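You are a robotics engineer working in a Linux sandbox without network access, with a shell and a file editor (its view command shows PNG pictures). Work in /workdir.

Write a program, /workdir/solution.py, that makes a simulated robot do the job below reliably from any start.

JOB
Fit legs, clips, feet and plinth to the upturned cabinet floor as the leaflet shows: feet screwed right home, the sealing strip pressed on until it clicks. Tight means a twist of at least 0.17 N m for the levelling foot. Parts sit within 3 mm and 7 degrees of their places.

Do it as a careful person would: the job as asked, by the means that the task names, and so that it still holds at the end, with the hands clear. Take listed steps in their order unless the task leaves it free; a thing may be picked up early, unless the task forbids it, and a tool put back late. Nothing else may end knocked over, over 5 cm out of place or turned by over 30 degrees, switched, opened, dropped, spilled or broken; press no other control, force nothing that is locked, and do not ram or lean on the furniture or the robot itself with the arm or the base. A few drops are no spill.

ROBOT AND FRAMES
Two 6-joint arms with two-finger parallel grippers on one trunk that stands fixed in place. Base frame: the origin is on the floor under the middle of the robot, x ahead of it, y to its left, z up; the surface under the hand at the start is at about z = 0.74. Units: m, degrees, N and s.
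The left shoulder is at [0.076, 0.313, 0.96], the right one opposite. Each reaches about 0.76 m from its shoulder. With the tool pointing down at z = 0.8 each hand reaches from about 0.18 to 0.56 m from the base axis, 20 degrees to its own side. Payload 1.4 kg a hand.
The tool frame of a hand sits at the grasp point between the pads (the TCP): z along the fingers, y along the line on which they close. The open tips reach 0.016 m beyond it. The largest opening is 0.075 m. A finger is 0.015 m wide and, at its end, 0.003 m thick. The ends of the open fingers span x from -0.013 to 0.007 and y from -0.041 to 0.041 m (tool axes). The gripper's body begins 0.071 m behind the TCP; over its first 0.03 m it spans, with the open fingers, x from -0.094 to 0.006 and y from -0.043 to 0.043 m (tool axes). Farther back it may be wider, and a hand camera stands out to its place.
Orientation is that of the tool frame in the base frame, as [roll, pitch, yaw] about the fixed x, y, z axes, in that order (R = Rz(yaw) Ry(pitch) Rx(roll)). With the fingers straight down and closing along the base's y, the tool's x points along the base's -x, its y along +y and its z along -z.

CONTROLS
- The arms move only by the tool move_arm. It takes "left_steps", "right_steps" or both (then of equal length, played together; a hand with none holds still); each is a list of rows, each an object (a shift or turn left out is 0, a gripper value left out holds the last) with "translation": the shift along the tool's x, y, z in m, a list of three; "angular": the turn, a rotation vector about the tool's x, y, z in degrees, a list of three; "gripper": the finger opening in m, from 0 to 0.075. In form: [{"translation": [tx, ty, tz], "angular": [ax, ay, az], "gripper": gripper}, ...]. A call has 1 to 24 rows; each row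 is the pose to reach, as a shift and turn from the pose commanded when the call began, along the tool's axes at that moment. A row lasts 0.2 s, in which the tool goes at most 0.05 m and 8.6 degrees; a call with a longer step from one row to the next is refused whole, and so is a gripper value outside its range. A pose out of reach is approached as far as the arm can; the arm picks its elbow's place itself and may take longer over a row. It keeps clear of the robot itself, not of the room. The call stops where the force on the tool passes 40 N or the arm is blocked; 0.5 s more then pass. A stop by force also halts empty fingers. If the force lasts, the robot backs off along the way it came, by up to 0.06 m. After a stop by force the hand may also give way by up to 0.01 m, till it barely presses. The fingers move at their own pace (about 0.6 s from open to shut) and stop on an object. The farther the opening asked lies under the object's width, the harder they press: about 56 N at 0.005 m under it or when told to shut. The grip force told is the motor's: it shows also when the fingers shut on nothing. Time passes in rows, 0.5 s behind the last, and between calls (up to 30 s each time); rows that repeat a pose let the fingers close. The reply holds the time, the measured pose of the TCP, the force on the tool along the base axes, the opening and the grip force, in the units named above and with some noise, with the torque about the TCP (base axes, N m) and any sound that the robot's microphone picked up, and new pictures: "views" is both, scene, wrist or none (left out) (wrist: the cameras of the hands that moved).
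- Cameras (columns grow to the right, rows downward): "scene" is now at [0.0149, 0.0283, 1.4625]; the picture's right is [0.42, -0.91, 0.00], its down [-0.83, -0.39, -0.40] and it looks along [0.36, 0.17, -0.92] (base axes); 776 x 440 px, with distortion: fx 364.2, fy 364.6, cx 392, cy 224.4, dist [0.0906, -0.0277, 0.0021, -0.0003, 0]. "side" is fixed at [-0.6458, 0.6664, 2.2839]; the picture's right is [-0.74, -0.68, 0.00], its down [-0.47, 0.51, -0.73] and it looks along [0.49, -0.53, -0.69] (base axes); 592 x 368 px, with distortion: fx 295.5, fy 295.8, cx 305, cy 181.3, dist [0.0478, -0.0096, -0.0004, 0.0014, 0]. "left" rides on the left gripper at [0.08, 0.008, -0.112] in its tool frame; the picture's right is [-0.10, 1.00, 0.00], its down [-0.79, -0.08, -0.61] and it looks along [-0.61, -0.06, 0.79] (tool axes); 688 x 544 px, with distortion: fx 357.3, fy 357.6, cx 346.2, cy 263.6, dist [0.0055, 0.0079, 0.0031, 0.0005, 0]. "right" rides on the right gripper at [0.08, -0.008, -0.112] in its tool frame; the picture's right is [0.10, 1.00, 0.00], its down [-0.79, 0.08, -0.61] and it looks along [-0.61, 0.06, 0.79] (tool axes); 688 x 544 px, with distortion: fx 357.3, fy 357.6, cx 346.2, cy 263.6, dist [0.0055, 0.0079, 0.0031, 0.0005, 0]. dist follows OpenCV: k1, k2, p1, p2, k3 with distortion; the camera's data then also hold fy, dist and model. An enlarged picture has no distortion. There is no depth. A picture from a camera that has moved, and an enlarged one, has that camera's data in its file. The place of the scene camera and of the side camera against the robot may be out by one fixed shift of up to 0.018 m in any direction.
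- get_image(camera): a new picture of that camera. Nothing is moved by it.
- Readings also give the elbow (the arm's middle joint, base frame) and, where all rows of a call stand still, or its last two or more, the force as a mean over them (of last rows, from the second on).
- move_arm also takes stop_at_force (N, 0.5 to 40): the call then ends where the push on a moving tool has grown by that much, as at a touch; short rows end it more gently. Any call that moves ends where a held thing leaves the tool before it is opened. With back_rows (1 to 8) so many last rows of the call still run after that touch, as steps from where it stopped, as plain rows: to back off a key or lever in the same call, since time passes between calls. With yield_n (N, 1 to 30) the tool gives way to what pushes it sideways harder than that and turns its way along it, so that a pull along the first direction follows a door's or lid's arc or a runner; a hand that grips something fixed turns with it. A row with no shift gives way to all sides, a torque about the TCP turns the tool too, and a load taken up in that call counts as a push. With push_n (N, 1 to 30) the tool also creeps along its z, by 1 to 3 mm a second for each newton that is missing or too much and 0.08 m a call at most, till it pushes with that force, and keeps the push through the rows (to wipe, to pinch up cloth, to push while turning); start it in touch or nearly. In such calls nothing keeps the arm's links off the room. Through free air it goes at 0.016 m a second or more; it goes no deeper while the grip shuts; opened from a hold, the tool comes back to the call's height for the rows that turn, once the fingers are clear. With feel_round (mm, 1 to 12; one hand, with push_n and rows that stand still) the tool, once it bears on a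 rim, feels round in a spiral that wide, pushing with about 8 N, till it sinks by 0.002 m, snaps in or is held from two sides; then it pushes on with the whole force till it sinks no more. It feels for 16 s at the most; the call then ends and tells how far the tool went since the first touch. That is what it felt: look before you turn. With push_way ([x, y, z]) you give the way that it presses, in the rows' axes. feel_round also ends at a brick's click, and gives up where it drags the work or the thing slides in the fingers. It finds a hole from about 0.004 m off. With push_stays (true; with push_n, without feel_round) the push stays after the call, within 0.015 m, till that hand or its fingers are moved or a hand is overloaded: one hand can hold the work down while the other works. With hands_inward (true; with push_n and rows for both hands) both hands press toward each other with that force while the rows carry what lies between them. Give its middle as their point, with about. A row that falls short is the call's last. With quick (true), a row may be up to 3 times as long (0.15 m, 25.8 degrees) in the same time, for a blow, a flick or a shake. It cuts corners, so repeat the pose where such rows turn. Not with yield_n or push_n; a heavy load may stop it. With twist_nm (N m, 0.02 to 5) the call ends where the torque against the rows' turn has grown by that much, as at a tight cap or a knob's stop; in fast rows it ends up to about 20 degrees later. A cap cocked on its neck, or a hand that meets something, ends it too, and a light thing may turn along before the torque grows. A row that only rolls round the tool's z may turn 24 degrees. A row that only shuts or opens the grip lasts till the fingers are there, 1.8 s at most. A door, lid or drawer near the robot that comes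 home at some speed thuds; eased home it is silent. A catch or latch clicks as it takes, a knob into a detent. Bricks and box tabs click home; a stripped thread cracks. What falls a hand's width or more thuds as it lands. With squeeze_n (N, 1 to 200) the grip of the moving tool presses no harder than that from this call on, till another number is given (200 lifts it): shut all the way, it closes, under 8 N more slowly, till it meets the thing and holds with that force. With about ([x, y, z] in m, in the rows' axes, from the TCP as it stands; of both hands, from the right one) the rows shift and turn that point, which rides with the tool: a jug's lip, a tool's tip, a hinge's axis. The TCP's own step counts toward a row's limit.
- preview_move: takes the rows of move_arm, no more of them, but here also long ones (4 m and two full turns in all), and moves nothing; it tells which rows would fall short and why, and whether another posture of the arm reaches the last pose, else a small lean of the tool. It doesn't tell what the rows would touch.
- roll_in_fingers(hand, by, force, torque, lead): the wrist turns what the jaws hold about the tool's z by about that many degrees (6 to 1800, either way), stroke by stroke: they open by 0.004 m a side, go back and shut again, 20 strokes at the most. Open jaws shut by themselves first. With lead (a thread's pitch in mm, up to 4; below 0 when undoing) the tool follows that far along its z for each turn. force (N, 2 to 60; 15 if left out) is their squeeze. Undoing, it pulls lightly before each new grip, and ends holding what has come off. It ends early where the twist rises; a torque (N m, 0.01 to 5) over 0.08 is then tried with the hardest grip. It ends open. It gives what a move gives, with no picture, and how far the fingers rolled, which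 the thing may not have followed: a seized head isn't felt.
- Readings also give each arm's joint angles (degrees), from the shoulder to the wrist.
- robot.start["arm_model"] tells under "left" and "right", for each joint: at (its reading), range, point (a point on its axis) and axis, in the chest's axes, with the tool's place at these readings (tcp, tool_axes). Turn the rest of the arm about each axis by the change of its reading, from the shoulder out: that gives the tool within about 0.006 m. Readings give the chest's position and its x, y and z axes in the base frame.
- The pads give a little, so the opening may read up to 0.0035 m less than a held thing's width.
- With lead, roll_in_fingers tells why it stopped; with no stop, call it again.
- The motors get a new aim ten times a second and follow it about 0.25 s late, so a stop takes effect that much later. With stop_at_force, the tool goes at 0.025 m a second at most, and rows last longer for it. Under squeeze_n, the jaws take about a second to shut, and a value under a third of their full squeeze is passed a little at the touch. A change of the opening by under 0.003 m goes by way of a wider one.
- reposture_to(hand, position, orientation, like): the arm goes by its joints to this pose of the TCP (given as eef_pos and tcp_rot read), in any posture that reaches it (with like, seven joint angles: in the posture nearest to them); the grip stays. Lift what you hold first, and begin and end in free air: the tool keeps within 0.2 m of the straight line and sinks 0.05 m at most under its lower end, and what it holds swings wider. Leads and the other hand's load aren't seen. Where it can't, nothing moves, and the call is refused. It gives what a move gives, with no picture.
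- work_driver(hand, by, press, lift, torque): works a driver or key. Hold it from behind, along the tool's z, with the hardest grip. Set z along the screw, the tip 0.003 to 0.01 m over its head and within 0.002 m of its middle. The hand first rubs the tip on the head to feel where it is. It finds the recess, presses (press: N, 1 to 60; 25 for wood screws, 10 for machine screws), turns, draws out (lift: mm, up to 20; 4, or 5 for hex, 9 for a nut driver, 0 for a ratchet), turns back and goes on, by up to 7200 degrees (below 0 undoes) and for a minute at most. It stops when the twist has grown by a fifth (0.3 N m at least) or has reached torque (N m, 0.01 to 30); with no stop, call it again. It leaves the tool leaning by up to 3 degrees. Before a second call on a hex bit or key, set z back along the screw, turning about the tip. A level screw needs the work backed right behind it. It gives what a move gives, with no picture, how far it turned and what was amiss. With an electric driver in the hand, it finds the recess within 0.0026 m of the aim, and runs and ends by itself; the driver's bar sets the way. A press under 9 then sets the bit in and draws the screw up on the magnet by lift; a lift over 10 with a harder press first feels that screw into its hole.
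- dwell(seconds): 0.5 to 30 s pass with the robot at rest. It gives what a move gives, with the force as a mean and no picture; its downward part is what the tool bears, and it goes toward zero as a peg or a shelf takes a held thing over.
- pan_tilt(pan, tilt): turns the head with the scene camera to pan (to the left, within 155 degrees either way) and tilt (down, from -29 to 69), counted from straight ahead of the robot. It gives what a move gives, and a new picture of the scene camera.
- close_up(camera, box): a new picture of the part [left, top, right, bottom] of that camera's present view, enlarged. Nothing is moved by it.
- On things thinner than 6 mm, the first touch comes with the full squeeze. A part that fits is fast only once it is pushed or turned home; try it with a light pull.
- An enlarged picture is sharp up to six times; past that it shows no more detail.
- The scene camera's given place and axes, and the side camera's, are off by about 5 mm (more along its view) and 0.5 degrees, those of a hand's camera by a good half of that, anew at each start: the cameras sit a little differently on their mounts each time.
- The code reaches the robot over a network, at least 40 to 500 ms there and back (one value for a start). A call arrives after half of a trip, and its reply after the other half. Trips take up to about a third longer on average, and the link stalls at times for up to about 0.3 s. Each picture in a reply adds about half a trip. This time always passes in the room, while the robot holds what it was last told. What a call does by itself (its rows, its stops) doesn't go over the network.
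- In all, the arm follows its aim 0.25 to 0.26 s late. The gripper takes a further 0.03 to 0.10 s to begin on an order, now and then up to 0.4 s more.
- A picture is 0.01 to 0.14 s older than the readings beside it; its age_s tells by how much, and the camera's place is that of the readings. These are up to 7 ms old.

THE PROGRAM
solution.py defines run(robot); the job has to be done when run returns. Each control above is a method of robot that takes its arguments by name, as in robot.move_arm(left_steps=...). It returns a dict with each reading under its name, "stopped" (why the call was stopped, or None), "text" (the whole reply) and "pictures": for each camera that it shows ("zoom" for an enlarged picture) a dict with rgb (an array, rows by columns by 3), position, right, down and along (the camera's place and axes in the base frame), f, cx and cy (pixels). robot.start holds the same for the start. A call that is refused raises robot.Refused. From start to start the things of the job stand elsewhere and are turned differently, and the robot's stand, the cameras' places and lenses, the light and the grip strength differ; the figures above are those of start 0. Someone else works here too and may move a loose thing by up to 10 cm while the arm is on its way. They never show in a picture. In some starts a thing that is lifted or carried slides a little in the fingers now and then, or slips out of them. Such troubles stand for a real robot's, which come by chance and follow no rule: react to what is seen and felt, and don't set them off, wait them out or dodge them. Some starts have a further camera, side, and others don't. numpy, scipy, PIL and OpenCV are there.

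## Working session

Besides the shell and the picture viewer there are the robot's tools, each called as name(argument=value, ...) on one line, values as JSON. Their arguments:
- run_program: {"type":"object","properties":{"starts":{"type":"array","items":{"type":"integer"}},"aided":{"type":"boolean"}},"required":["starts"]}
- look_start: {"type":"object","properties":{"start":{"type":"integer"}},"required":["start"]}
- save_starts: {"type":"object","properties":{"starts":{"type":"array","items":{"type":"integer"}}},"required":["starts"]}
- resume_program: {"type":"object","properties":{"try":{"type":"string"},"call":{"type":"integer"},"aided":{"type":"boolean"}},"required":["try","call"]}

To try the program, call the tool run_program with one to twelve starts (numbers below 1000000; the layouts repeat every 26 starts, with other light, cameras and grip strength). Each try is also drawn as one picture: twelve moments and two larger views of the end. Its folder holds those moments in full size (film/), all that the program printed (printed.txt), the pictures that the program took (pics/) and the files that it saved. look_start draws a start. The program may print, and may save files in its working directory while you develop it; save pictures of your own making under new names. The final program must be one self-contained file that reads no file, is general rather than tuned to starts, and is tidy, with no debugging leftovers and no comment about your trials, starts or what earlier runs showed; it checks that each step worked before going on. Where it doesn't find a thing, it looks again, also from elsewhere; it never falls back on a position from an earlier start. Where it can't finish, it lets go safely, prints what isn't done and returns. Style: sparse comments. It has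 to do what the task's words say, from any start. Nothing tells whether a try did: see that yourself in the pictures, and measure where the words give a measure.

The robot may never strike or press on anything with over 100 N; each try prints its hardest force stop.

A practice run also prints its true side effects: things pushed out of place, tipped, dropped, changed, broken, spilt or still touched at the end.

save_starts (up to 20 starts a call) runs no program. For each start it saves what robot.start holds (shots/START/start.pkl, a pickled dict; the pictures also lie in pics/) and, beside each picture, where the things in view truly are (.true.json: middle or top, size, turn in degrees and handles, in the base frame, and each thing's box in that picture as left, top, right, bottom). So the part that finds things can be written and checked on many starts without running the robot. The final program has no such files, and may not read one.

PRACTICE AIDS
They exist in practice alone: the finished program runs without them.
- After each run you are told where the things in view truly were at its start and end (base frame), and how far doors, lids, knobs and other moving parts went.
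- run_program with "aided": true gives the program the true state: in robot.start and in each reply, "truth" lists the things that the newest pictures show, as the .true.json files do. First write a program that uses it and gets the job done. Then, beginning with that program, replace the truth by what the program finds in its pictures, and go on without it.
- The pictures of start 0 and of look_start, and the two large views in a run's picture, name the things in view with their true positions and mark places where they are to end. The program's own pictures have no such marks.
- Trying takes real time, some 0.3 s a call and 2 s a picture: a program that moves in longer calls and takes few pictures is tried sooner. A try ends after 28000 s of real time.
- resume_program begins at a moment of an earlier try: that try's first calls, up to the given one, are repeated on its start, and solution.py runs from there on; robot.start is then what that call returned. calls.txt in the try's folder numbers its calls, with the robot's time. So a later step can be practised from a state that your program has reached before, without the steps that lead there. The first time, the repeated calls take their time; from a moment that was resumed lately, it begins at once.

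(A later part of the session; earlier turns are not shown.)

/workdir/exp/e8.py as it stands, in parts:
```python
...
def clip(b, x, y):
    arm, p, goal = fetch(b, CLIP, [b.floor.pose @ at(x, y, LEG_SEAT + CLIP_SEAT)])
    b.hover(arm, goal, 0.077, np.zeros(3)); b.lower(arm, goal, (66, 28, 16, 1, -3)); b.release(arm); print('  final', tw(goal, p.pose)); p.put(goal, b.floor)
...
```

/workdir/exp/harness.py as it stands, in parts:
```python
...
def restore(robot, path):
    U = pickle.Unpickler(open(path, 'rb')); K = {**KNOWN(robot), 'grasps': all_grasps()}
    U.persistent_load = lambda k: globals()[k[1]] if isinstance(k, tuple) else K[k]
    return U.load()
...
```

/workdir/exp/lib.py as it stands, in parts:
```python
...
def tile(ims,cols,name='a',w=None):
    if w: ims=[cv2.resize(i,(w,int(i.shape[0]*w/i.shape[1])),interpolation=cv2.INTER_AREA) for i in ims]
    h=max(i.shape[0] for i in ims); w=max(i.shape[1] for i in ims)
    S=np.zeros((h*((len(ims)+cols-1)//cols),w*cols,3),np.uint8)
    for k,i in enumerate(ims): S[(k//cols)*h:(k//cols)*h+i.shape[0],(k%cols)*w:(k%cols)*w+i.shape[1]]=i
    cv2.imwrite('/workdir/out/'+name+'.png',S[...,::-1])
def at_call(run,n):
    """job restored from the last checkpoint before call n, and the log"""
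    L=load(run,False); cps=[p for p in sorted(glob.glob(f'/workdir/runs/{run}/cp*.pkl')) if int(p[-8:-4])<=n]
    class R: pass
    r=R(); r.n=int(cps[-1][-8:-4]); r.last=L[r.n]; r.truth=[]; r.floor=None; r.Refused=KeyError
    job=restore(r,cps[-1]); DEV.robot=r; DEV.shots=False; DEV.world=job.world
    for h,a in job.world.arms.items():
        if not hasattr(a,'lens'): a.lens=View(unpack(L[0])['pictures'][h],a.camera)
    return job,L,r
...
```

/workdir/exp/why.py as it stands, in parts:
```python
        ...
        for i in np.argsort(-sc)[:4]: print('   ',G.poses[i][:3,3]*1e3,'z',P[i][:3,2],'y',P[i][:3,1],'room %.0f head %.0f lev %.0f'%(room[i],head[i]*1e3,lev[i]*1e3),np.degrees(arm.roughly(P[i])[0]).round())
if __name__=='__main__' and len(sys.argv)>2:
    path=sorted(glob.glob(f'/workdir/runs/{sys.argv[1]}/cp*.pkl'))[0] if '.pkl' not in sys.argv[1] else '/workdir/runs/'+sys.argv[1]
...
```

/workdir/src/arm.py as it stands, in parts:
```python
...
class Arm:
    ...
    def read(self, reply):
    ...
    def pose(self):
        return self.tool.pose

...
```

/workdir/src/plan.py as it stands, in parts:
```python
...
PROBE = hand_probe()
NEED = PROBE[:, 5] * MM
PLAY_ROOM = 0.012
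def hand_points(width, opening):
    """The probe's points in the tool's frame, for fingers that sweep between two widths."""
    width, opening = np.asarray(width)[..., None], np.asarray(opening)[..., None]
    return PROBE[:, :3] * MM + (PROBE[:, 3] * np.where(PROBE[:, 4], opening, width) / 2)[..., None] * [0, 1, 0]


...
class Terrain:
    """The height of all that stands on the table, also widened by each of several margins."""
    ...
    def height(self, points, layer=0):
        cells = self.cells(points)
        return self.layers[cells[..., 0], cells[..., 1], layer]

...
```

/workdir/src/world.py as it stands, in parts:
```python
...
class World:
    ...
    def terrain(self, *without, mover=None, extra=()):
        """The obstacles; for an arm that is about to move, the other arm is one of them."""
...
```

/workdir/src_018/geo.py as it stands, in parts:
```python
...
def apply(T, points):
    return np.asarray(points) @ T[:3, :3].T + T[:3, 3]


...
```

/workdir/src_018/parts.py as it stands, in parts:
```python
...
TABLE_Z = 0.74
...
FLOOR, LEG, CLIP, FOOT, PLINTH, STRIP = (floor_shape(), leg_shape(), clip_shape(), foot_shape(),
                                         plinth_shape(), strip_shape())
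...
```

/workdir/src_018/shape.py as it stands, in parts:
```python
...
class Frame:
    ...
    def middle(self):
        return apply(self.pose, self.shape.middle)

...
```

run_program(starts=[1,3,4,6,8,9,10,12,13,20], aided=true)

```text
start 1: the program ran to its end; ended at 283 s after 97 calls; force stops 0; side effects: none; picture: runs/019_start1/film.png
truly, at the start (base frame, m): cabinet floor middle [0.495, 0.16, 0.759], turned -90.0 degrees; cabinet leg middle [0.727, 0.413, 0.756], turned -7.0 degrees; plinth clip middle [0.386, 0.353, 0.762], turned 90.0 degrees; cabinet leg middle [0.59, -0.065, 0.801], turned -90.0 degrees; plinth clip middle [0.406, -0.14, 0.762], turned 6.0 degrees; cabinet leg middle [0.571, 0.461, 0.768], turned -47.0 degrees; cabinet leg middle [0.409, -0.008, 0.759], turned 110.0 degrees; plinth middle [0.457, 0.628, 0.8], turned 75.0 degrees; levelling foot middle [0.295, 0.466, 0.762], turned 68.0 degrees; levelling foot middle [0.294, -0.101, 0.762], turned -94.0 degrees; levelling foot middle [0.292, 0.232, 0.755], turned -86.0 degrees; levelling foot middle [0.5, -0.33, 0.755], turned -19.0 degrees; sealing strip middle [0.501, -0.262, 0.759], turned 0.0 degrees; parts board middle [0.475, -0.15, 0.755], turned -90.0 degrees; parts board middle [0.475, 0.47, 0.756], turned -90.0 degrees
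truly, at the end (base frame, m): cabinet floor middle [0.495, 0.16, 0.759], turned -90.0 degrees; cabinet leg middle [0.727, 0.413, 0.756], turned -7.0 degrees; plinth clip middle [0.386, 0.353, 0.762], turned 90.0 degrees; cabinet leg middle [0.415, 0.055, 0.808], turned -89.0 degrees; plinth clip middle [0.406, -0.14, 0.762], turned 6.0 degrees; cabinet leg middle [0.571, 0.461, 0.768], turned -47.0 degrees; cabinet leg middle [0.409, -0.008, 0.759], turned 110.0 degrees; plinth middle [0.457, 0.628, 0.8], turned 75.0 degrees; levelling foot middle [0.295, 0.466, 0.762], turned 68.0 degrees; levelling foot middle [0.294, -0.101, 0.762], turned -94.0 degrees; levelling foot middle [0.292, 0.232, 0.755], turned -86.0 degrees; levelling foot middle [0.5, -0.33, 0.755], turned -19.0 degrees; sealing strip middle [0.501, -0.262, 0.759], turned 0.0 degrees; parts board middle [0.475, -0.15, 0.755], turned -90.0 degrees
[45 147] TROUBLE no way to take up the leg 
[59 184] TROUBLE no way to take up the leg 
[72 216] TROUBLE no way to take up the leg 
[84 245] TROUBLE no way to take up the leg 
[96 277] TROUBLE no way to take up the leg 
Not done: leg, leg, leg, clip, clip, foot, foot, foot, foot, plinth, sealing strip
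[97 283] END cpu 73 mem 266

start 3: the program ran to its end; ended at 357 s after 127 calls; force stops 0; side effects: none; picture: runs/019_start3/film.png
truly, at the start (base frame, m): cabinet floor middle [0.411, 0.178, 0.759], turned -93.0 degrees; cabinet leg middle [0.559, 0.343, 0.763], turned -149.0 degrees; plinth clip middle [0.245, 0.419, 0.762], turned -94.0 degrees; cabinet leg middle [0.559, 0.022, 0.756], turned -20.0 degrees; plinth clip middle [0.335, -0.045, 0.762], turned 90.0 degrees; cabinet leg middle [0.439, 0.39, 0.799], turned 86.0 degrees; cabinet leg middle [0.358, -0.155, 0.799], turned 143.0 degrees; plinth middle [0.358, 0.664, 0.797], turned -154.0 degrees; levelling foot middle [0.525, 0.499, 0.767], turned 168.0 degrees; levelling foot middle [0.471, -0.147, 0.767], turned -96.0 degrees; levelling foot middle [0.383, 0.532, 0.767], turned 64.0 degrees; levelling foot middle [0.576, -0.179, 0.755], turned -83.0 degrees; sealing strip middle [0.381, -0.276, 0.759], turned 157.0 degrees; parts board middle [0.385, -0.156, 0.755], turned -87.0 degrees; parts board middle [0.367, 0.487, 0.756], turned -88.0 degrees
truly, at the end (base frame, m): cabinet floor middle [0.411, 0.178, 0.759], turned -93.0 degrees; cabinet leg middle [0.559, 0.343, 0.763], turned -150.0 degrees; plinth clip middle [0.245, 0.419, 0.762], turned -94.0 degrees; cabinet leg middle [0.559, 0.022, 0.756], turned -20.0 degrees; plinth clip middle [0.335, -0.045, 0.762], turned 90.0 degrees; cabinet leg middle [0.337, 0.287, 0.808], turned 88.0 degrees; cabinet leg middle [0.326, 0.077, 0.808], turned 176.0 degrees; plinth middle [0.358, 0.664, 0.797], turned -154.0 degrees; levelling foot middle [0.525, 0.499, 0.767], turned 168.0 degrees; levelling foot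 middle [0.471, -0.147, 0.767], turned -96.0 degrees; levelling foot middle [0.383, 0.532, 0.767], turned 64.0 degrees; levelling foot middle [0.576, -0.179, 0.755], turned -83.0 degrees; sealing strip middle [0.381, -0.276, 0.759], turned 157.0 degrees; parts board middle [0.385, -0.156, 0.755], turned -87.0 degrees; parts board middle [0.367, 0.487, 0.756], turned -88.0 degrees
[76 217] TROUBLE no way to take up the leg 
[88 250] TROUBLE no way to take up the leg 
[100 281] TROUBLE no way to take up the leg 
[112 311] TROUBLE no way to take up the leg 
[125 346] TROUBLE no way to take up the leg 
Not done: leg, leg, clip, clip, foot, foot, foot, foot, plinth, sealing strip
[127 357] END cpu 70 mem 261

start 4: the program ran to its end; ended at 129 s after 60 calls; force stops 0; side effects: pl leg4 is still touched; picture: runs/019_start4/film.png
truly, at the start (base frame, m): cabinet floor middle [0.418, 0.154, 0.759], turned -90.0 degrees; cabinet leg middle [0.394, 0.311, 0.771], turned 144.0 degrees; plinth clip middle [0.207, 0.447, 0.759], turned -57.0 degrees; cabinet leg middle [0.486, -0.107, 0.801], turned -96.0 degrees; plinth clip middle [0.258, -0.065, 0.762], turned -19.0 degrees; cabinet leg middle [0.49, 0.451, 0.768], turned -159.0 degrees; cabinet leg middle [0.343, -0.115, 0.799], turned -90.0 degrees; plinth middle [0.346, 0.643, 0.8], turned -89.0 degrees; levelling foot middle [0.579, 0.434, 0.755], turned -145.0 degrees; levelling foot middle [0.461, -0.181, 0.767], turned 95.0 degrees; levelling foot middle [0.33, 0.389, 0.767], turned -115.0 degrees; levelling foot middle [0.327, -0.184, 0.767], turned -48.0 degrees; sealing strip middle [0.318, -0.267, 0.759], turned -12.0 degrees; parts board middle [0.363, -0.18, 0.755], turned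 -96.0 degrees; parts board middle [0.381, 0.48, 0.756], turned -91.0 degrees
truly, at the end (base frame, m): cabinet floor middle [0.418, 0.154, 0.759], turned -90.0 degrees; cabinet leg middle [0.394, 0.311, 0.771], turned 144.0 degrees; plinth clip middle [0.207, 0.447, 0.759], turned -57.0 degrees; cabinet leg middle [0.486, -0.107, 0.801], turned -96.0 degrees; plinth clip middle [0.258, -0.065, 0.762], turned -19.0 degrees; cabinet leg middle [0.49, 0.451, 0.768], turned -159.0 degrees; cabinet leg middle [0.341, -0.115, 0.81], turned -89.0 degrees; plinth middle [0.346, 0.643, 0.8], turned -89.0 degrees; levelling foot middle [0.579, 0.434, 0.755], turned -145.0 degrees; levelling foot middle [0.461, -0.181, 0.767], turned 95.0 degrees; levelling foot middle [0.33, 0.389, 0.767], turned -115.0 degrees; levelling foot middle [0.327, -0.184, 0.767], turned -48.0 degrees; sealing strip middle [0.318, -0.267, 0.759], turned -12.0 degrees; parts board middle [0.363, -0.18, 0.755], turned -96.0 degrees; leaflet middle [0.679, 0.16, 0.873], turned -90.0 degrees
[26 93] TROUBLE the leg is not seen in the hand 
[33 96] TROUBLE the cabinet floor was not found 
[40 103] TROUBLE the cabinet floor was not found 
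[47 110] TROUBLE the cabinet floor was not found 
[54 118] TROUBLE the cabinet floor was not found 
Not done: leg, leg, leg, leg, clip, clip, foot, foot, foot, foot, plinth, sealing strip
[60 129] END cpu 47 mem 262

start 6: the program ran to its end; ended at 1178 s after 514 calls; force stops 0; side effects: none; picture: runs/019_start6/film.png
truly, at the start (base frame, m): cabinet floor middle [0.446, 0.241, 0.759], turned -89.0 degrees; cabinet leg middle [0.602, 0.477, 0.787], turned 179.0 degrees; plinth clip middle [0.304, 0.522, 0.762], turned -48.0 degrees; cabinet leg middle [0.503, -0.033, 0.8], turned -107.0 degrees; plinth clip middle [0.289, -0.085, 0.762], turned -174.0 degrees; cabinet leg middle [0.396, 0.447, 0.799], turned 44.0 degrees; cabinet leg middle [0.442, -0.005, 0.801], turned -87.0 degrees; plinth middle [0.47, 0.746, 0.754], turned 173.0 degrees; levelling foot middle [0.518, 0.582, 0.767], turned 120.0 degrees; levelling foot middle [0.405, -0.071, 0.767], turned -2.0 degrees; levelling foot middle [0.398, 0.536, 0.767], turned -128.0 degrees; levelling foot middle [0.377, 0.021, 0.767], turned 21.0 degrees; sealing strip middle [0.413, -0.209, 0.759], turned -175.0 degrees; parts board middle [0.427, -0.091, 0.755], turned -87.0 degrees; parts board middle [0.426, 0.542, 0.756], turned -91.0 degrees
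truly, at the end (base frame, m): cabinet floor middle [0.446, 0.243, 0.759], turned -91.0 degrees; cabinet leg middle [0.364, 0.139, 0.808], turned -93.0 degrees; plinth clip middle [0.359, 0.14, 0.792], turned -93.0 degrees; cabinet leg middle [0.525, 0.136, 0.808], turned -92.0 degrees; plinth clip middle [0.363, 0.349, 0.792], turned -93.0 degrees; cabinet leg middle [0.368, 0.349, 0.808], turned -2.0 degrees; cabinet leg middle [0.528, 0.346, 0.808], turned -92.0 degrees; plinth middle [0.47, 0.746, 0.754], turned 173.0 degrees; levelling foot middle [0.528, 0.346, 0.856], turned 93.0 degrees; levelling foot middle [0.525, 0.136, 0.856], turned 54.0 degrees; levelling foot middle [0.368, 0.349, 0.856], turned -158.0 degrees; levelling foot middle [0.364, 0.139, 0.856], turned 20.0 degrees; sealing strip middle [0.413, -0.209, 0.759], turned -175.0 degrees; parts board middle [0.427, -0.091, 0.755], turned -87.0 degrees; parts board middle [0.426, 0.542, 0.756], turned -91.0 degrees
[122 271] TROUBLE the left arm stopped: out of reach 
[482 1121] TROUBLE no way to take up the plinth 
[492 1138] TROUBLE no way to take up the plinth 
[502 1155] TROUBLE no way to take up the plinth 
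[512 1172] TROUBLE no way to take up the plinth 
Not done: plinth, sealing strip
[514 1178] END cpu 81 mem 269

start 8: the program ran to its end; ended at 344 s after 132 calls; force stops 0; side effects: none; picture: runs/019_start8/film.png
truly, at the start (base frame, m): cabinet floor middle [0.458, 0.149, 0.759], turned -93.0 degrees; cabinet leg middle [0.598, 0.486, 0.799], turned -158.0 degrees; plinth clip middle [0.342, 0.384, 0.762], turned 141.0 degrees; cabinet leg middle [0.676, -0.11, 0.787], turned -30.0 degrees; plinth clip middle [0.389, -0.153, 0.762], turned 152.0 degrees; cabinet leg middle [0.574, 0.437, 0.768], turned -171.0 degrees; cabinet leg middle [0.512, -0.074, 0.801], turned -93.0 degrees; plinth middle [0.482, 0.558, 0.802], turned -177.0 degrees; levelling foot middle [0.424, 0.49, 0.767], turned 33.0 degrees; levelling foot middle [0.643, -0.249, 0.767], turned 88.0 degrees; levelling foot middle [0.444, 0.379, 0.767], turned -8.0 degrees; levelling foot middle [0.509, -0.156, 0.767], turned -93.0 degrees; sealing strip middle [0.41, -0.274, 0.759], turned 23.0 degrees; parts board middle [0.488, -0.158, 0.755], turned -93.0 degrees; parts board middle [0.487, 0.476, 0.756], turned -87.0 degrees
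truly, at the end (base frame, m): cabinet floor middle [0.458, 0.149, 0.759], turned -93.0 degrees; cabinet leg middle [0.384, 0.259, 0.808], turned 177.0 degrees; plinth clip middle [0.342, 0.384, 0.762], turned 141.0 degrees; cabinet leg middle [0.533, 0.04, 0.808], turned -3.0 degrees; plinth clip middle [0.389, -0.153, 0.762], turned 152.0 degrees; cabinet leg middle [0.574, 0.437, 0.768], turned -171.0 degrees; cabinet leg middle [0.373, 0.049, 0.808], turned -93.0 degrees; plinth middle [0.482, 0.558, 0.802], turned -177.0 degrees; levelling foot middle [0.424, 0.49, 0.767], turned 33.0 degrees; levelling foot middle [0.643, -0.249, 0.767], turned 88.0 degrees; levelling foot middle [0.444, 0.379, 0.767], turned -8.0 degrees; levelling foot middle [0.509, -0.156, 0.767], turned -93.0 degrees; sealing strip middle [0.41, -0.274, 0.759], turned 23.0 degrees; parts board middle [0.489, -0.158, 0.755], turned -93.0 degrees
[82 227] TROUBLE no way to take up the leg 
[96 258] TROUBLE no way to take up the leg 
[107 285] TROUBLE no way to take up the leg 
[120 314] TROUBLE no way to take up the leg 
[131 339] TROUBLE no way to take up the leg 
Not done: leg, clip, clip, foot, foot, foot, foot, plinth, sealing strip
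[132 344] END cpu 71 mem 275

start 9: the program ran to its end; ended at 1444 s after 580 calls; force stops 2, the hardest at 42 N; side effects: none; picture: runs/019_start9/film.png
truly, at the start (base frame, m): cabinet floor middle [0.405, 0.213, 0.759], turned 88.0 degrees; cabinet leg middle [0.477, 0.525, 0.799], turned -34.0 degrees; plinth clip middle [0.312, 0.433, 0.762], turned -85.0 degrees; cabinet leg middle [0.487, -0.06, 0.768], turned 56.0 degrees; plinth clip middle [0.362, -0.045, 0.762], turned -93.0 degrees; cabinet leg middle [0.392, 0.408, 0.799], turned -46.0 degrees; cabinet leg middle [0.408, 0.054, 0.77], turned -168.0 degrees; plinth middle [0.425, 0.602, 0.802], turned 180.0 degrees; levelling foot middle [0.391, 0.514, 0.767], turned -59.0 degrees; levelling foot middle [0.634, -0.12, 0.755], turned 0.0 degrees; levelling foot middle [0.385, 0.684, 0.755], turned -166.0 degrees; levelling foot middle [0.425, -0.247, 0.755], turned 68.0 degrees; sealing strip middle [0.443, -0.189, 0.759], turned 2.0 degrees; parts board middle [0.44, -0.104, 0.755], turned -88.0 degrees; parts board middle [0.425, 0.52, 0.756], turned -90.0 degrees
truly, at the end (base frame, m): cabinet floor middle [0.415, 0.209, 0.759], turned 70.0 degrees; cabinet leg middle [0.374, 0.334, 0.808], turned -111.0 degrees; plinth clip middle [0.531, 0.279, 0.792], turned 68.0 degrees; cabinet leg middle [0.305, 0.136, 0.808], turned 69.0 degrees; plinth clip middle [0.46, 0.081, 0.792], turned 69.0 degrees; cabinet leg middle [0.525, 0.281, 0.808], turned -111.0 degrees; cabinet leg middle [0.455, 0.083, 0.808], turned 159.0 degrees; plinth middle [0.426, 0.602, 0.802], turned 180.0 degrees; levelling foot middle [0.374, 0.334, 0.856], turned -143.0 degrees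; levelling foot middle [0.455, 0.083, 0.856], turned 26.0 degrees; levelling foot middle [0.525, 0.281, 0.856], turned -33.0 degrees; levelling foot middle [0.305, 0.136, 0.856], turned 36.0 degrees; sealing strip middle [0.443, -0.189, 0.759], turned 2.0 degrees; parts board middle [0.44, -0.104, 0.755], turned -88.0 degrees; parts board middle [0.425, 0.52, 0.756], turned -90.0 degrees
[119 322] TROUBLE the fingers did not get round the clip 
[153 383] TROUBLE the left arm stopped: stopped in row 5 (left hand): the force on the too
[203 479] TROUBLE the left arm stopped: stopped in row 11 (left hand): the force on the to
[314 762] TROUBLE the cabinet floor is not where it was 
[576 1434] TROUBLE the cabinet floor is not where it was 
Not done: foot, plinth, sealing strip
[580 1444] END cpu 104 mem 305

start 10: the program ran to its end; ended at 328 s after 131 calls; force stops 0; side effects: none; picture: runs/019_start10/film.png
truly, at the start (base frame, m): cabinet floor middle [0.461, 0.153, 0.759], turned -92.0 degrees; cabinet leg middle [0.617, 0.478, 0.787], turned 5.0 degrees; plinth clip middle [0.344, 0.477, 0.762], turned 134.0 degrees; cabinet leg middle [0.589, -0.054, 0.799], turned 5.0 degrees; plinth clip middle [0.284, -0.073, 0.762], turned 114.0 degrees; cabinet leg middle [0.48, 0.37, 0.8], turned -17.0 degrees; cabinet leg middle [0.471, -0.013, 0.761], turned 78.0 degrees; plinth middle [0.504, 0.578, 0.802], turned 77.0 degrees; levelling foot middle [0.577, 0.383, 0.767], turned 84.0 degrees; levelling foot middle [0.56, -0.171, 0.767], turned -117.0 degrees; levelling foot middle [0.246, 0.303, 0.755], turned -18.0 degrees; levelling foot middle [0.38, -0.171, 0.767], turned 80.0 degrees; sealing strip middle [0.462, -0.277, 0.759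], turned -18.0 degrees; parts board middle [0.41, 0.469, 0.756], turned -87.0 degrees; parts board middle [0.425, -0.15, 0.755], turned -90.0 degrees
truly, at the end (base frame, m): cabinet floor middle [0.461, 0.153, 0.759], turned -92.0 degrees; cabinet leg middle [0.544, 0.255, 0.808], turned -2.0 degrees; plinth clip middle [0.344, 0.477, 0.762], turned 134.0 degrees; cabinet leg middle [0.378, 0.05, 0.808], turned 179.0 degrees; plinth clip middle [0.284, -0.073, 0.762], turned 114.0 degrees; cabinet leg middle [0.384, 0.26, 0.808], turned -1.0 degrees; cabinet leg middle [0.471, -0.013, 0.761], turned 79.0 degrees; plinth middle [0.504, 0.578, 0.802], turned 77.0 degrees; levelling foot middle [0.577, 0.383, 0.767], turned 84.0 degrees; levelling foot middle [0.56, -0.171, 0.767], turned -117.0 degrees; levelling foot middle [0.246, 0.303, 0.755], turned -18.0 degrees; levelling foot middle [0.38, -0.171, 0.767], turned 80.0 degrees; sealing strip middle [0.462, -0.277, 0.759], turned -18.0 degrees; parts board middle [0.425, -0.15, 0.755], turned -90.0 degrees; parts board middle [0.41, 0.469, 0.756], turned -87.0 degrees
[84 219] TROUBLE no way to take up the leg 
[97 249] TROUBLE no way to take up the leg 
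[109 279] TROUBLE no way to take up the leg 
[120 303] TROUBLE no way to take up the leg 
[130 322] TROUBLE no way to take up the leg 
Not done: leg, clip, clip, foot, foot, foot, foot, plinth, sealing strip
[131 328] END cpu 70 mem 271

start 12: the program ran to its end; ended at 1744 s after 845 calls; force stops 0; side effects: pl foot1 is still touched; picture: runs/019_start12/film.png
truly, at the start (base frame, m): cabinet floor middle [0.47, 0.104, 0.759], turned -90.0 degrees; cabinet leg middle [0.587, 0.304, 0.799], turned -36.0 degrees; plinth clip middle [0.319, 0.416, 0.762], turned 129.0 degrees; cabinet leg middle [0.444, -0.156, 0.8], turned -12.0 degrees; plinth clip middle [0.224, -0.217, 0.756], turned 146.0 degrees; cabinet leg middle [0.445, 0.335, 0.801], turned -90.0 degrees; cabinet leg middle [0.369, -0.109, 0.799], turned 66.0 degrees; plinth middle [0.425, 0.502, 0.802], turned 180.0 degrees; levelling foot middle [0.393, 0.565, 0.755], turned 14.0 degrees; levelling foot middle [0.455, -0.342, 0.755], turned 74.0 degrees; levelling foot middle [0.464, 0.449, 0.767], turned -87.0 degrees; levelling foot middle [0.353, -0.235, 0.767], turned 170.0 degrees; sealing strip middle [0.414, -0.286, 0.759], turned 4.0 degrees; parts board middle [0.407, -0.201, 0.755], turned -86.0 degrees; parts board middle [0.425, 0.42, 0.756], turned -90.0 degrees
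truly, at the end (base frame, m): cabinet floor middle [0.469, 0.104, 0.759], turned -90.0 degrees; cabinet leg middle [0.55, 0.208, 0.808], turned -91.0 degrees; plinth clip middle [0.398, 0.226, 0.828], turned 153.0 degrees; cabinet leg middle [0.549, -0.002, 0.808], turned 88.0 degrees; plinth clip middle [0.382, -0.002, 0.792], turned 90.0 degrees; cabinet leg middle [0.394, 0.219, 0.843], turned 153.0 degrees; cabinet leg middle [0.388, -0.001, 0.808], turned 90.0 degrees; plinth middle [0.35, 0.102, 0.808], turned -89.0 degrees; levelling foot middle [0.392, 0.213, 0.89], turned 153.0 degrees; levelling foot middle [0.388, -0.001, 0.856], turned -148.0 degrees; levelling foot middle [0.55, 0.208, 0.856], turned -136.0 degrees; levelling foot middle [0.549, -0.002, 0.856], turned 153.0 degrees; sealing strip middle [0.344, 0.102, 0.856], turned 91.0 degrees; parts board middle [0.425, 0.42, 0.756], turned -90.0 degrees; parts board middle [0.407, -0.201, 0.755], turned -86.0 degrees; leaflet middle [0.729, 0.11, 0.873], turned -90.0 degrees
[190 427] TROUBLE the right arm stopped: stopped in row 7 (right hand): the held thing lef
[593 1345] TROUBLE the plinth is not where it was 
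[625 1390] TROUBLE the plinth is not in its place 
[786 1676] TROUBLE the foot does not go in 
[836 1734] TROUBLE the foot does not go in 
Not done: foot
[845 1744] END cpu 147 mem 313

start 13: the program ran to its end; ended at 307 s after 127 calls; force stops 0; side effects: none; picture: runs/019_start13/film.png
truly, at the start (base frame, m): cabinet floor middle [0.447, 0.171, 0.759], turned -92.0 degrees; cabinet leg middle [0.639, 0.419, 0.787], turned 168.0 degrees; plinth clip middle [0.361, 0.429, 0.762], turned 94.0 degrees; cabinet leg middle [0.612, -0.082, 0.787], turned 102.0 degrees; plinth clip middle [0.337, -0.121, 0.762], turned 162.0 degrees; cabinet leg middle [0.492, 0.449, 0.771], turned 92.0 degrees; cabinet leg middle [0.472, -0.067, 0.784], turned 78.0 degrees; plinth middle [0.518, 0.6, 0.802], turned 175.0 degrees; levelling foot middle [0.492, 0.491, 0.767], turned 172.0 degrees; levelling foot middle [0.314, -0.249, 0.767], turned -132.0 degrees; levelling foot middle [0.408, 0.497, 0.767], turned -17.0 degrees; levelling foot middle [0.364, -0.034, 0.767], turned -12.0 degrees; sealing strip middle [0.512, -0.252, 0.759], turned 19.0 degrees; parts board middle [0.425, -0.15, 0.755], turned -90.0 degrees; parts board middle [0.433, 0.493, 0.756], turned -92.0 degrees
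truly, at the end (base frame, m): cabinet floor middle [0.447, 0.171, 0.759], turned -92.0 degrees; cabinet leg middle [0.53, 0.274, 0.808], turned 178.0 degrees; plinth clip middle [0.361, 0.429, 0.762], turned 94.0 degrees; cabinet leg middle [0.364, 0.069, 0.808], turned 89.0 degrees; plinth clip middle [0.337, -0.121, 0.762], turned 162.0 degrees; cabinet leg middle [0.492, 0.449, 0.771], turned 92.0 degrees; cabinet leg middle [0.37, 0.278, 0.808], turned 178.0 degrees; plinth middle [0.518, 0.6, 0.802], turned 175.0 degrees; levelling foot middle [0.492, 0.491, 0.767], turned 172.0 degrees; levelling foot middle [0.314, -0.249, 0.767], turned -132.0 degrees; levelling foot middle [0.408, 0.497, 0.767], turned -17.0 degrees; levelling foot middle [0.364, -0.034, 0.767], turned -12.0 degrees; sealing strip middle [0.512, -0.252, 0.759], turned 19.0 degrees; parts board middle [0.425, -0.15, 0.755], turned -90.0 degrees; parts board middle [0.433, 0.493, 0.756], turned -92.0 degrees
[82 217] TROUBLE no way to take up the leg 
[95 242] TROUBLE no way to take up the leg 
[105 259] TROUBLE no way to take up the leg 
[116 284] TROUBLE no way to take up the leg 
[126 301] TROUBLE no way to take up the leg 
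Not done: leg, clip, clip, foot, foot, foot, foot, plinth, sealing strip
[127 306] END cpu 71 mem 286

start 20: the program ran to its end; ended at 1227 s after 537 calls; force stops 0; side effects: pl plinth is still touched; picture: runs/019_start20/film.png
truly, at the start (base frame, m): cabinet floor middle [0.395, 0.21, 0.759], turned -90.0 degrees; cabinet leg middle [0.485, 0.418, 0.801], turned -92.0 degrees; plinth clip middle [0.252, 0.493, 0.762], turned 67.0 degrees; cabinet leg middle [0.524, -0.013, 0.799], turned -113.0 degrees; plinth clip middle [0.258, -0.096, 0.762], turned 100.0 degrees; cabinet leg middle [0.447, 0.421, 0.799], turned 3.0 degrees; cabinet leg middle [0.332, 0.017, 0.799], turned 146.0 degrees; plinth middle [0.38, 0.57, 0.802], turned 2.0 degrees; levelling foot middle [0.512, 0.496, 0.767], turned 90.0 degrees; levelling foot middle [0.241, -0.007, 0.767], turned 132.0 degrees; levelling foot middle [0.205, 0.286, 0.755], turned -64.0 degrees; levelling foot middle [0.333, -0.078, 0.767], turned 113.0 degrees; sealing strip middle [0.373, -0.227, 0.758], turned 36.0 degrees; parts board middle [0.363, -0.098, 0.755], turned -88.0 degrees; leaflet middle [0.676, 0.235, 0.873], turned -92.0 degrees; parts board middle [0.372, 0.506, 0.756], turned -92.0 degrees
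truly, at the end (base frame, m): cabinet floor middle [0.366, 0.179, 0.759], turned -96.0 degrees; cabinet leg middle [0.298, 0.291, 0.808], turned -6.0 degrees; plinth clip middle [0.292, 0.291, 0.792], turned -96.0 degrees; cabinet leg middle [0.275, 0.083, 0.808], turned 173.0 degrees; plinth clip middle [0.27, 0.083, 0.792], turned -97.0 degrees; cabinet leg middle [0.434, 0.065, 0.808], turned -97.0 degrees; cabinet leg middle [0.457, 0.274, 0.808], turned 174.0 degrees; plinth middle [0.38, -0.07, 0.83], turned -11.0 degrees; levelling foot middle [0.298, 0.291, 0.856], turned -9.0 degrees; levelling foot middle [0.275, 0.083, 0.856], turned 155.0 degrees; levelling foot middle [0.457, 0.274, 0.856], turned 93.0 degrees; levelling foot middle [0.434, 0.065, 0.856], turned 149.0 degrees; sealing strip middle [0.367, -0.24, 0.758], turned 34.0 degrees; parts board middle [0.361, -0.109, 0.755], turned -90.0 degrees; leaflet middle [0.676, 0.235, 0.873], turned -92.0 degrees
[237 557] TROUBLE the cabinet floor is not where it was 
[489 1144] TROUBLE the plinth is not where it was 
[499 1159] TROUBLE the plinth is not where it was 
[508 1170] TROUBLE the plinth is not where it was 
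[527 1206] TROUBLE the cabinet floor is not where it was 
Not done: plinth, sealing strip
[537 1227] END cpu 105 mem 284
```

```bash
cd /workdir; awk 'NR%10==1||NR%10==2' /tmp/mem.txt | paste - - | head; for a in "1 0.727,0.413" "1 0.571,0.461" "1 0.409,-0.008" "3 0.559,0.343" "3 0.559,0.022" "8 0.574,0.437" "10 0.471,-0.013" "13 0.492,0.449"; do set -- $a; f=$(ls runs/019_start$1/cp*.pkl | tail -1 | sed 's/runs\///'); echo "== $a"; python3 exp/why.py $f "$2" | grep -v "^    \|axes\|^ \[" ; done
```

```text
03:22:34 327 3657	0.41 0.20 0.14 2/129 5135
03:27:34 2300 1684	5.89 2.73 1.12 8/166 5242
03:32:34 1963 2021	1.46 1.80 1.17 3/161 5284
03:37:34 1182 2801	0.31 0.99 1.01 2/145 5343
03:42:34 1145 2839	0.04 0.49 0.79 1/142 5363
03:47:34 1173 2811	0.11 0.27 0.61 1/143 5385
03:52:34 1179 2804	0.15 0.19 0.48 1/143 5406
03:57:34 765 3219	0.01 0.10 0.35 1/135 5445
04:02:34 615 3369	0.01 0.06 0.26 1/132 5476
04:07:34 510 3474	0.15 0.10 0.22 1/129 5497
== 1 0.727,0.413
left reach 1 head 600 level 0 r&h 1 r&l 0 h&l 0 cost 0
right reach 0 head 600 level 0 r&h 0 r&l 0 h&l 0 cost 0
== 1 0.571,0.461
left reach 23 head 600 level 0 r&h 23 r&l 0 h&l 0 cost 0
right reach 0 head 600 level 0 r&h 0 r&l 0 h&l 0 cost 0
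== 1 0.409,-0.008
left reach 72 head 600 level 0 r&h 72 r&l 0 h&l 0 cost 0
right reach 74 head 600 level 0 r&h 74 r&l 0 h&l 0 cost 0
== 3 0.559,0.343
left reach 63 head 600 level 0 r&h 63 r&l 0 h&l 0 cost 0
right reach 0 head 600 level 0 r&h 0 r&l 0 h&l 0 cost 0
== 3 0.559,0.022
left reach 88 head 600 level 0 r&h 88 r&l 0 h&l 0 cost 0
right reach 19 head 600 level 0 r&h 19 r&l 0 h&l 0 cost 0
== 8 0.574,0.437
left reach 21 head 600 level 0 r&h 21 r&l 0 h&l 0 cost 0
right reach 0 head 600 level 0 r&h 0 r&l 0 h&l 0 cost 0
== 10 0.471,-0.013
left reach 61 head 600 level 0 r&h 61 r&l 0 h&l 0 cost 0
right reach 58 head 600 level 0 r&h 58 r&l 0 h&l 0 cost 0
== 13 0.492,0.449
left reach 62 head 600 level 0 r&h 62 r&l 0 h&l 0 cost 0
right reach 0 head 600 level 0 r&h 0 r&l 0 h&l 0 cost 0
```

```bash
cd /workdir && python3 exp/why.py 019_start3/$(ls runs/019_start3 | grep cp | tail -1) "0.559,0.022"; python3 exp/why.py 019_start8/$(ls runs/019_start8 | grep cp | tail -1) "0.574,0.437"; grep -v "travel\|look " runs/019_start8/out.txt | tail -20 | cut -c1-150
```

```text
leg [0.57 0.03 0.76] axes
 [[-0.03 -0.94  0.33]
 [-0.09  0.33  0.94]
 [-1.   -0.   -0.09]] slab [ 0.01 -1.25 -0.   33.09  4.95 -2.95]
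left reach 88 head 600 level 0 r&h 88 r&l 0 h&l 0 cost 0
    [-6.69  1.79 62.  ] z [ 0.35  0.32 -0.88] y [-0.92  0.3  -0.26] room 13 head 38 lev -4 [ -32.   68.   49.   52.  -27. -103.]
    [-7.46  2.   63.93] z [ 0.3   0.08 -0.95] y [-0.92  0.3  -0.26] room 19 head 38 lev -4 [-27.  63.  59.  42. -11. -97.]
    [-7.73  2.07 66.  ] z [ 0.22 -0.17 -0.96] y [ 0.92 -0.3   0.26] room 39 head 38 lev -4 [-32.  65.  56.  41.   2.  79.]
    [-6.    3.46 62.  ] z [ 0.55  0.26 -0.79] y [-0.83  0.24 -0.5 ] room 11 head 38 lev -6 [ -34.   56.   79.   21.  -31. -105.]
right reach 19 head 600 level 0 r&h 19 r&l 0 h&l 0 cost 0
    [-6.69  1.79 62.  ] z [ 0.35  0.32 -0.88] y [-0.92  0.3  -0.26] room 9 head 38 lev -4 [ 35.  77.  34.  42.  -4. -38.]
    [-6.    3.46 62.  ] z [ 0.55  0.26 -0.79] y [-0.83  0.24 -0.5 ] room 46 head 38 lev -6 [ 39.  67.  60.  18.   8. -42.]
    [-6.69  3.86 63.93] z [ 0.52  0.01 -0.86] y [-0.83  0.24 -0.5 ] room -20 head 38 lev -6 [ 41.  89.  13.  55.  19. -37.]
    [-7.73  0.   63.93] z [ 0.06  0.16 -0.99] y [ 0.94 -0.33  0.  ] room -25 head 38 lev -4 [ 29.  87.  13.  73.  -7. 140.]
leg [0.58 0.43 0.77] axes
 [[-0.09 -0.16  0.98]
 [-0.01  0.99  0.16]
 [-1.   -0.   -0.09]] slab [-0.14 -1.05  0.   21.71 -4.1  -3.16]
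left reach 21 head 600 level 0 r&h 21 r&l 0 h&l 0 cost 0
    [-6.69  1.79 62.  ] z [ 0.46 -0.15 -0.88] y [-0.18  0.95 -0.26] room 50 head 38 lev -4 [21. 60. 64. 31. 18.  5.]
    [-6.93  0.   62.  ] z [ 0.42  0.07 -0.91] y [-0.16  0.99 -0.  ] room 54 head 38 lev -4 [16. 57. 68. 28.  3.  8.]
    [-7.46 -2.   63.93] z [ 0.13  0.27 -0.95] y [-0.13  0.96  0.26] room -9 head 38 lev -4 [ 10.  85.  14.  69. -14.   7.]
    [-6.69 -1.79 62.  ] z [ 0.38  0.29 -0.88] y [-0.13  0.96  0.26] room 57 head 38 lev -4 [ 11.  57.  71.  24. -12.  11.]
right reach 0 head 600 level 0 r&h 0 r&l 0 h&l 0 cost 0
    [-0.   -5.66 60.34] z [ 0.58  0.81 -0.06] y [0.09 0.01 1.  ] room -280 head 38 lev -16 [ 50. 106.  14. -26.  -5.  97.]
    [-0.   -7.73 63.93] z [ 0.1   0.99 -0.02] y [-0.09 -0.01 -1.  ] room -285 head 38 lev -16 [ 50. 106.  14. -28. -35. -82.]
    [-2.83 -4.9  60.34] z [ 0.57  0.71 -0.41] y [-0.    0.51  0.86] room -289 head 38 lev -12 [51. 97. 14.  4. -2. 75.]
    [-1.79 -6.69 62.  ] z [ 0.34  0.9  -0.27] y [0.04 0.27 0.96] room -314 head 38 lev -14 [ 47. 100.  14.  -8. -22.  85.]
[120 314] TROUBLE no way to take up the leg <- advance:1991 fetch:2012
[128 323] overview ['0.99 272', '0.76 107', '0.76 111'] [0.46 0.15 0.74] -93.35448075490031
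[128 323] REPORT cpu 67 extent [ 0.26 -0.46  1.08  0.78] missing {}
[128 323]     plinth [0.48 0.55 0.8 ] truth: d [ 3.  1. -0.] tilt 0/0
[128 323]     sealing strip [ 0.41 -0.28  0.76] truth: d [-1.  1. -1.] tilt 0/4
[128 323]     leg [0.58 0.43 0.77] truth: d [ 2. -0.  1.] tilt 94/95
[128 323]     foot [ 0.51 -0.16  0.77] truth: d [-0.  0. -1.] tilt 0/0
[128 323]     foot [ 0.64 -0.25  0.77] truth: d [ 1. -0. -3.] tilt 0/1
[128 323]     foot [0.42 0.49 0.77] truth: d [ 3.  2. -1.] tilt 0/1
[128 323]     foot [0.44 0.38 0.77] truth: d [ 3.  0. -1.] tilt 0/0
[128 323]     clip [ 0.39 -0.16  0.76] truth: d [-0.  0. -1.] tilt 0/1
[128 323]     clip [0.34 0.38 0.76] truth: d [ 1. -0.  1.] tilt 0/0
[128 323] FETCH leg [0.58 0.43 0.77] left cost inf truth: d [ 2. -0.  1.] tilt 94/95
[129 331] examine leg q 1.35 ev 0.50 moved [-0.43  0.16 -0.17] 1 deg truth: d [ 3. -1.  1.] tilt 94/96
[130 335] examine leg q 1.30 ev 0.64 moved [ 0.45 -1.14  0.89] 2 deg truth: d [ 2.  1. -0.] tilt 94/95
[131 339] examine leg q 1.31 ev 0.48 moved [-0.13  0.48 -0.29] 1 deg truth: d [2. 0. 0.] tilt 94/95
Trouble: no way to take up the leg
[131 339] TROUBLE no way to take up the leg <- advance:1991 fetch:2012
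Not done: leg, clip, clip, foot, foot, foot, foot, plinth, sealing strip
[132 344] END cpu 71 mem 275
```

```bash
cd /workdir && cat > /tmp/t.py <<'EOF'
exec(open('/workdir/exp/lib.py').read())
np.set_printoptions(precision=4,suppress=True)
job=restore(None,sorted(glob.glob('/workdir/runs/019_start3/cp*.pkl'))[-1]); w=job.world
part=min(w.parts,key=lambda q:np.linalg.norm(q.middle[:2]-[0.559,0.022])); print(part.middle)
G=job.planner.grasps[LEG]; ter=w.terrain(part); P=part.pose@G.poses
i=P[:,2,2].argmin(); print(P[i]); pts=apply(P[i],hand_points(G.widths[i],G.widths[i]+PLAY_ROOM))
bad=ter.height(pts)>=pts[:,2]-NEED-0.0015; print(PROBE[bad],pts[bad],ter.height(pts)[bad])
EOF
python3 /tmp/t.py
```

```text
[0.569  0.0327 0.7553]
[[-0.3297 -0.9437 -0.0281  0.5755]
 [-0.9394  0.3309 -0.0893  0.0512]
 [ 0.0935 -0.003  -0.9956  0.7615]
 [ 0.      0.      0.      1.    ]]
[[  -5.9      -2.9      14.7      -1.        1.        0.    ]
 [  -1.9333   -2.9      14.7      -1.        1.        0.    ]
 [   2.0333   -2.9      14.7      -1.        1.        0.    ]
 [ -11.5259   -3.        7.       -1.        1.        0.    ]
 [  -5.5111   -3.8593    7.       -1.        1.        0.    ]
 [   0.5037   -3.8593    7.       -1.        1.        0.    ]
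 [ -18.8323   -3.       -3.       -1.        1.        0.3   ]
 [ -12.3263   -5.1051   -3.       -1.        1.        0.3   ]
 [ -20.48     -6.6     -15.       -1.        1.        1.5   ]
 [ -26.694   -10.5325  -28.       -1.        1.        2.8   ]
 [ -33.386   -14.7675  -42.       -1.        1.        4.2   ]
 [ -39.6     -18.7     -55.       -1.        1.        5.5   ]
 [ -50.8     -28.      -69.       -1.        1.        6.9   ]
 [ -36.6     -28.      -69.       -1.        1.        6.9   ]
 [ -94.      -45.      -69.        0.        0.        8.    ]
 [ -94.      -62.     -102.        0.        0.       10.    ]
 [ -94.      -22.5     -69.        0.        0.        8.    ]
 [ -73.6     -45.      -69.        0.        0.        8.    ]
 [ -73.6     -62.     -102.        0.        0.       10.    ]
 [ -53.2     -45.      -69.        0.        0.        8.    ]
 [ -53.2     -62.     -102.        0.        0.       10.    ]] [[0.5986 0.0479 0.7463]
 [0.5972 0.0442 0.7467]
 [0.5959 0.0404 0.7471]
 [0.6007 0.0538 0.7535]
 [0.5995 0.0479 0.754 ]
 [0.5976 0.0423 0.7546]
 [0.6034 0.0616 0.7627]
 [0.6032 0.0548 0.7634]
 [0.6077 0.063  0.7746]
 [0.6138 0.0687 0.7869]
 [0.6204 0.0749 0.8003]
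 [0.6265 0.0806 0.8126]
 [0.6394 0.0892 0.8255]
 [0.6347 0.0759 0.8269]
 [0.6509 0.1308 0.8215]
 [0.6679 0.1281 0.8544]
 [0.6297 0.1382 0.8214]
 [0.6442 0.1116 0.8234]
 [0.6611 0.1089 0.8563]
 [0.6375 0.0925 0.8253]
 [0.6544 0.0898 0.8582]] [0.7539 0.7534 0.7495 0.758  0.7573 0.7532 0.7657 0.7649 0.7729 0.7837 0.7947 0.8057 0.831  0.8191 0.8526 0.8835 0.8189 0.8403 0.871  0.8278 0.8552]
```

```bash
cd /workdir && cat > tools/ter.py <<'EOF'
exec(open('/workdir/exp/lib.py').read())
def termap(job,part,half=0.14,px=400):
    w=job.world; c=part.middle; u=np.linspace(half,-half,px); pts=np.stack(np.meshgrid(c[0]+u,c[1]+u,indexing='ij'),-1)
    h=w.terrain(part).height(pts)-TABLE_Z; hp=Terrain([part],[w.slab]).height(pts)-TABLE_Z
    im=cv2.applyColorMap(np.clip(np.sqrt(np.maximum(h,0)/0.15)*255,0,255).astype(np.uint8),cv2.COLORMAP_VIRIDIS)[...,::-1].copy()
    im[hp>0.001]=np.stack([255+0*hp,np.clip(hp*4000,0,255),np.clip(hp*4000,0,255)],-1)[hp>0.001]
    return im
if __name__=='__main__':
    ims=[]
    for a in sys.argv[1:]:
        run,xy=a.split(':'); path=sorted(glob.glob(f'/workdir/runs/{run}/cp*.pkl'))[-1] if '.pkl' not in run else '/workdir/runs/'+run
        job=restore(None,path); p=min(job.world.parts,key=lambda q:np.linalg.norm(q.middle[:2]-eval(xy)))
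        im=termap(job,p); cv2.putText(im,a[4:],(4,16),0,.5,(255,255,255),1); ims.append(im)
    tile(ims,4)
EOF
python3 tools/ter.py 019_start1:0.727,0.413 019_start1:0.571,0.461 019_start1:0.409,-0.008 019_start3:0.559,0.343 019_start3:0.559,0.022 019_start8:0.574,0.437 019_start10:0.471,-0.013 019_start13:0.492,0.449
```

```text
(no output)
```

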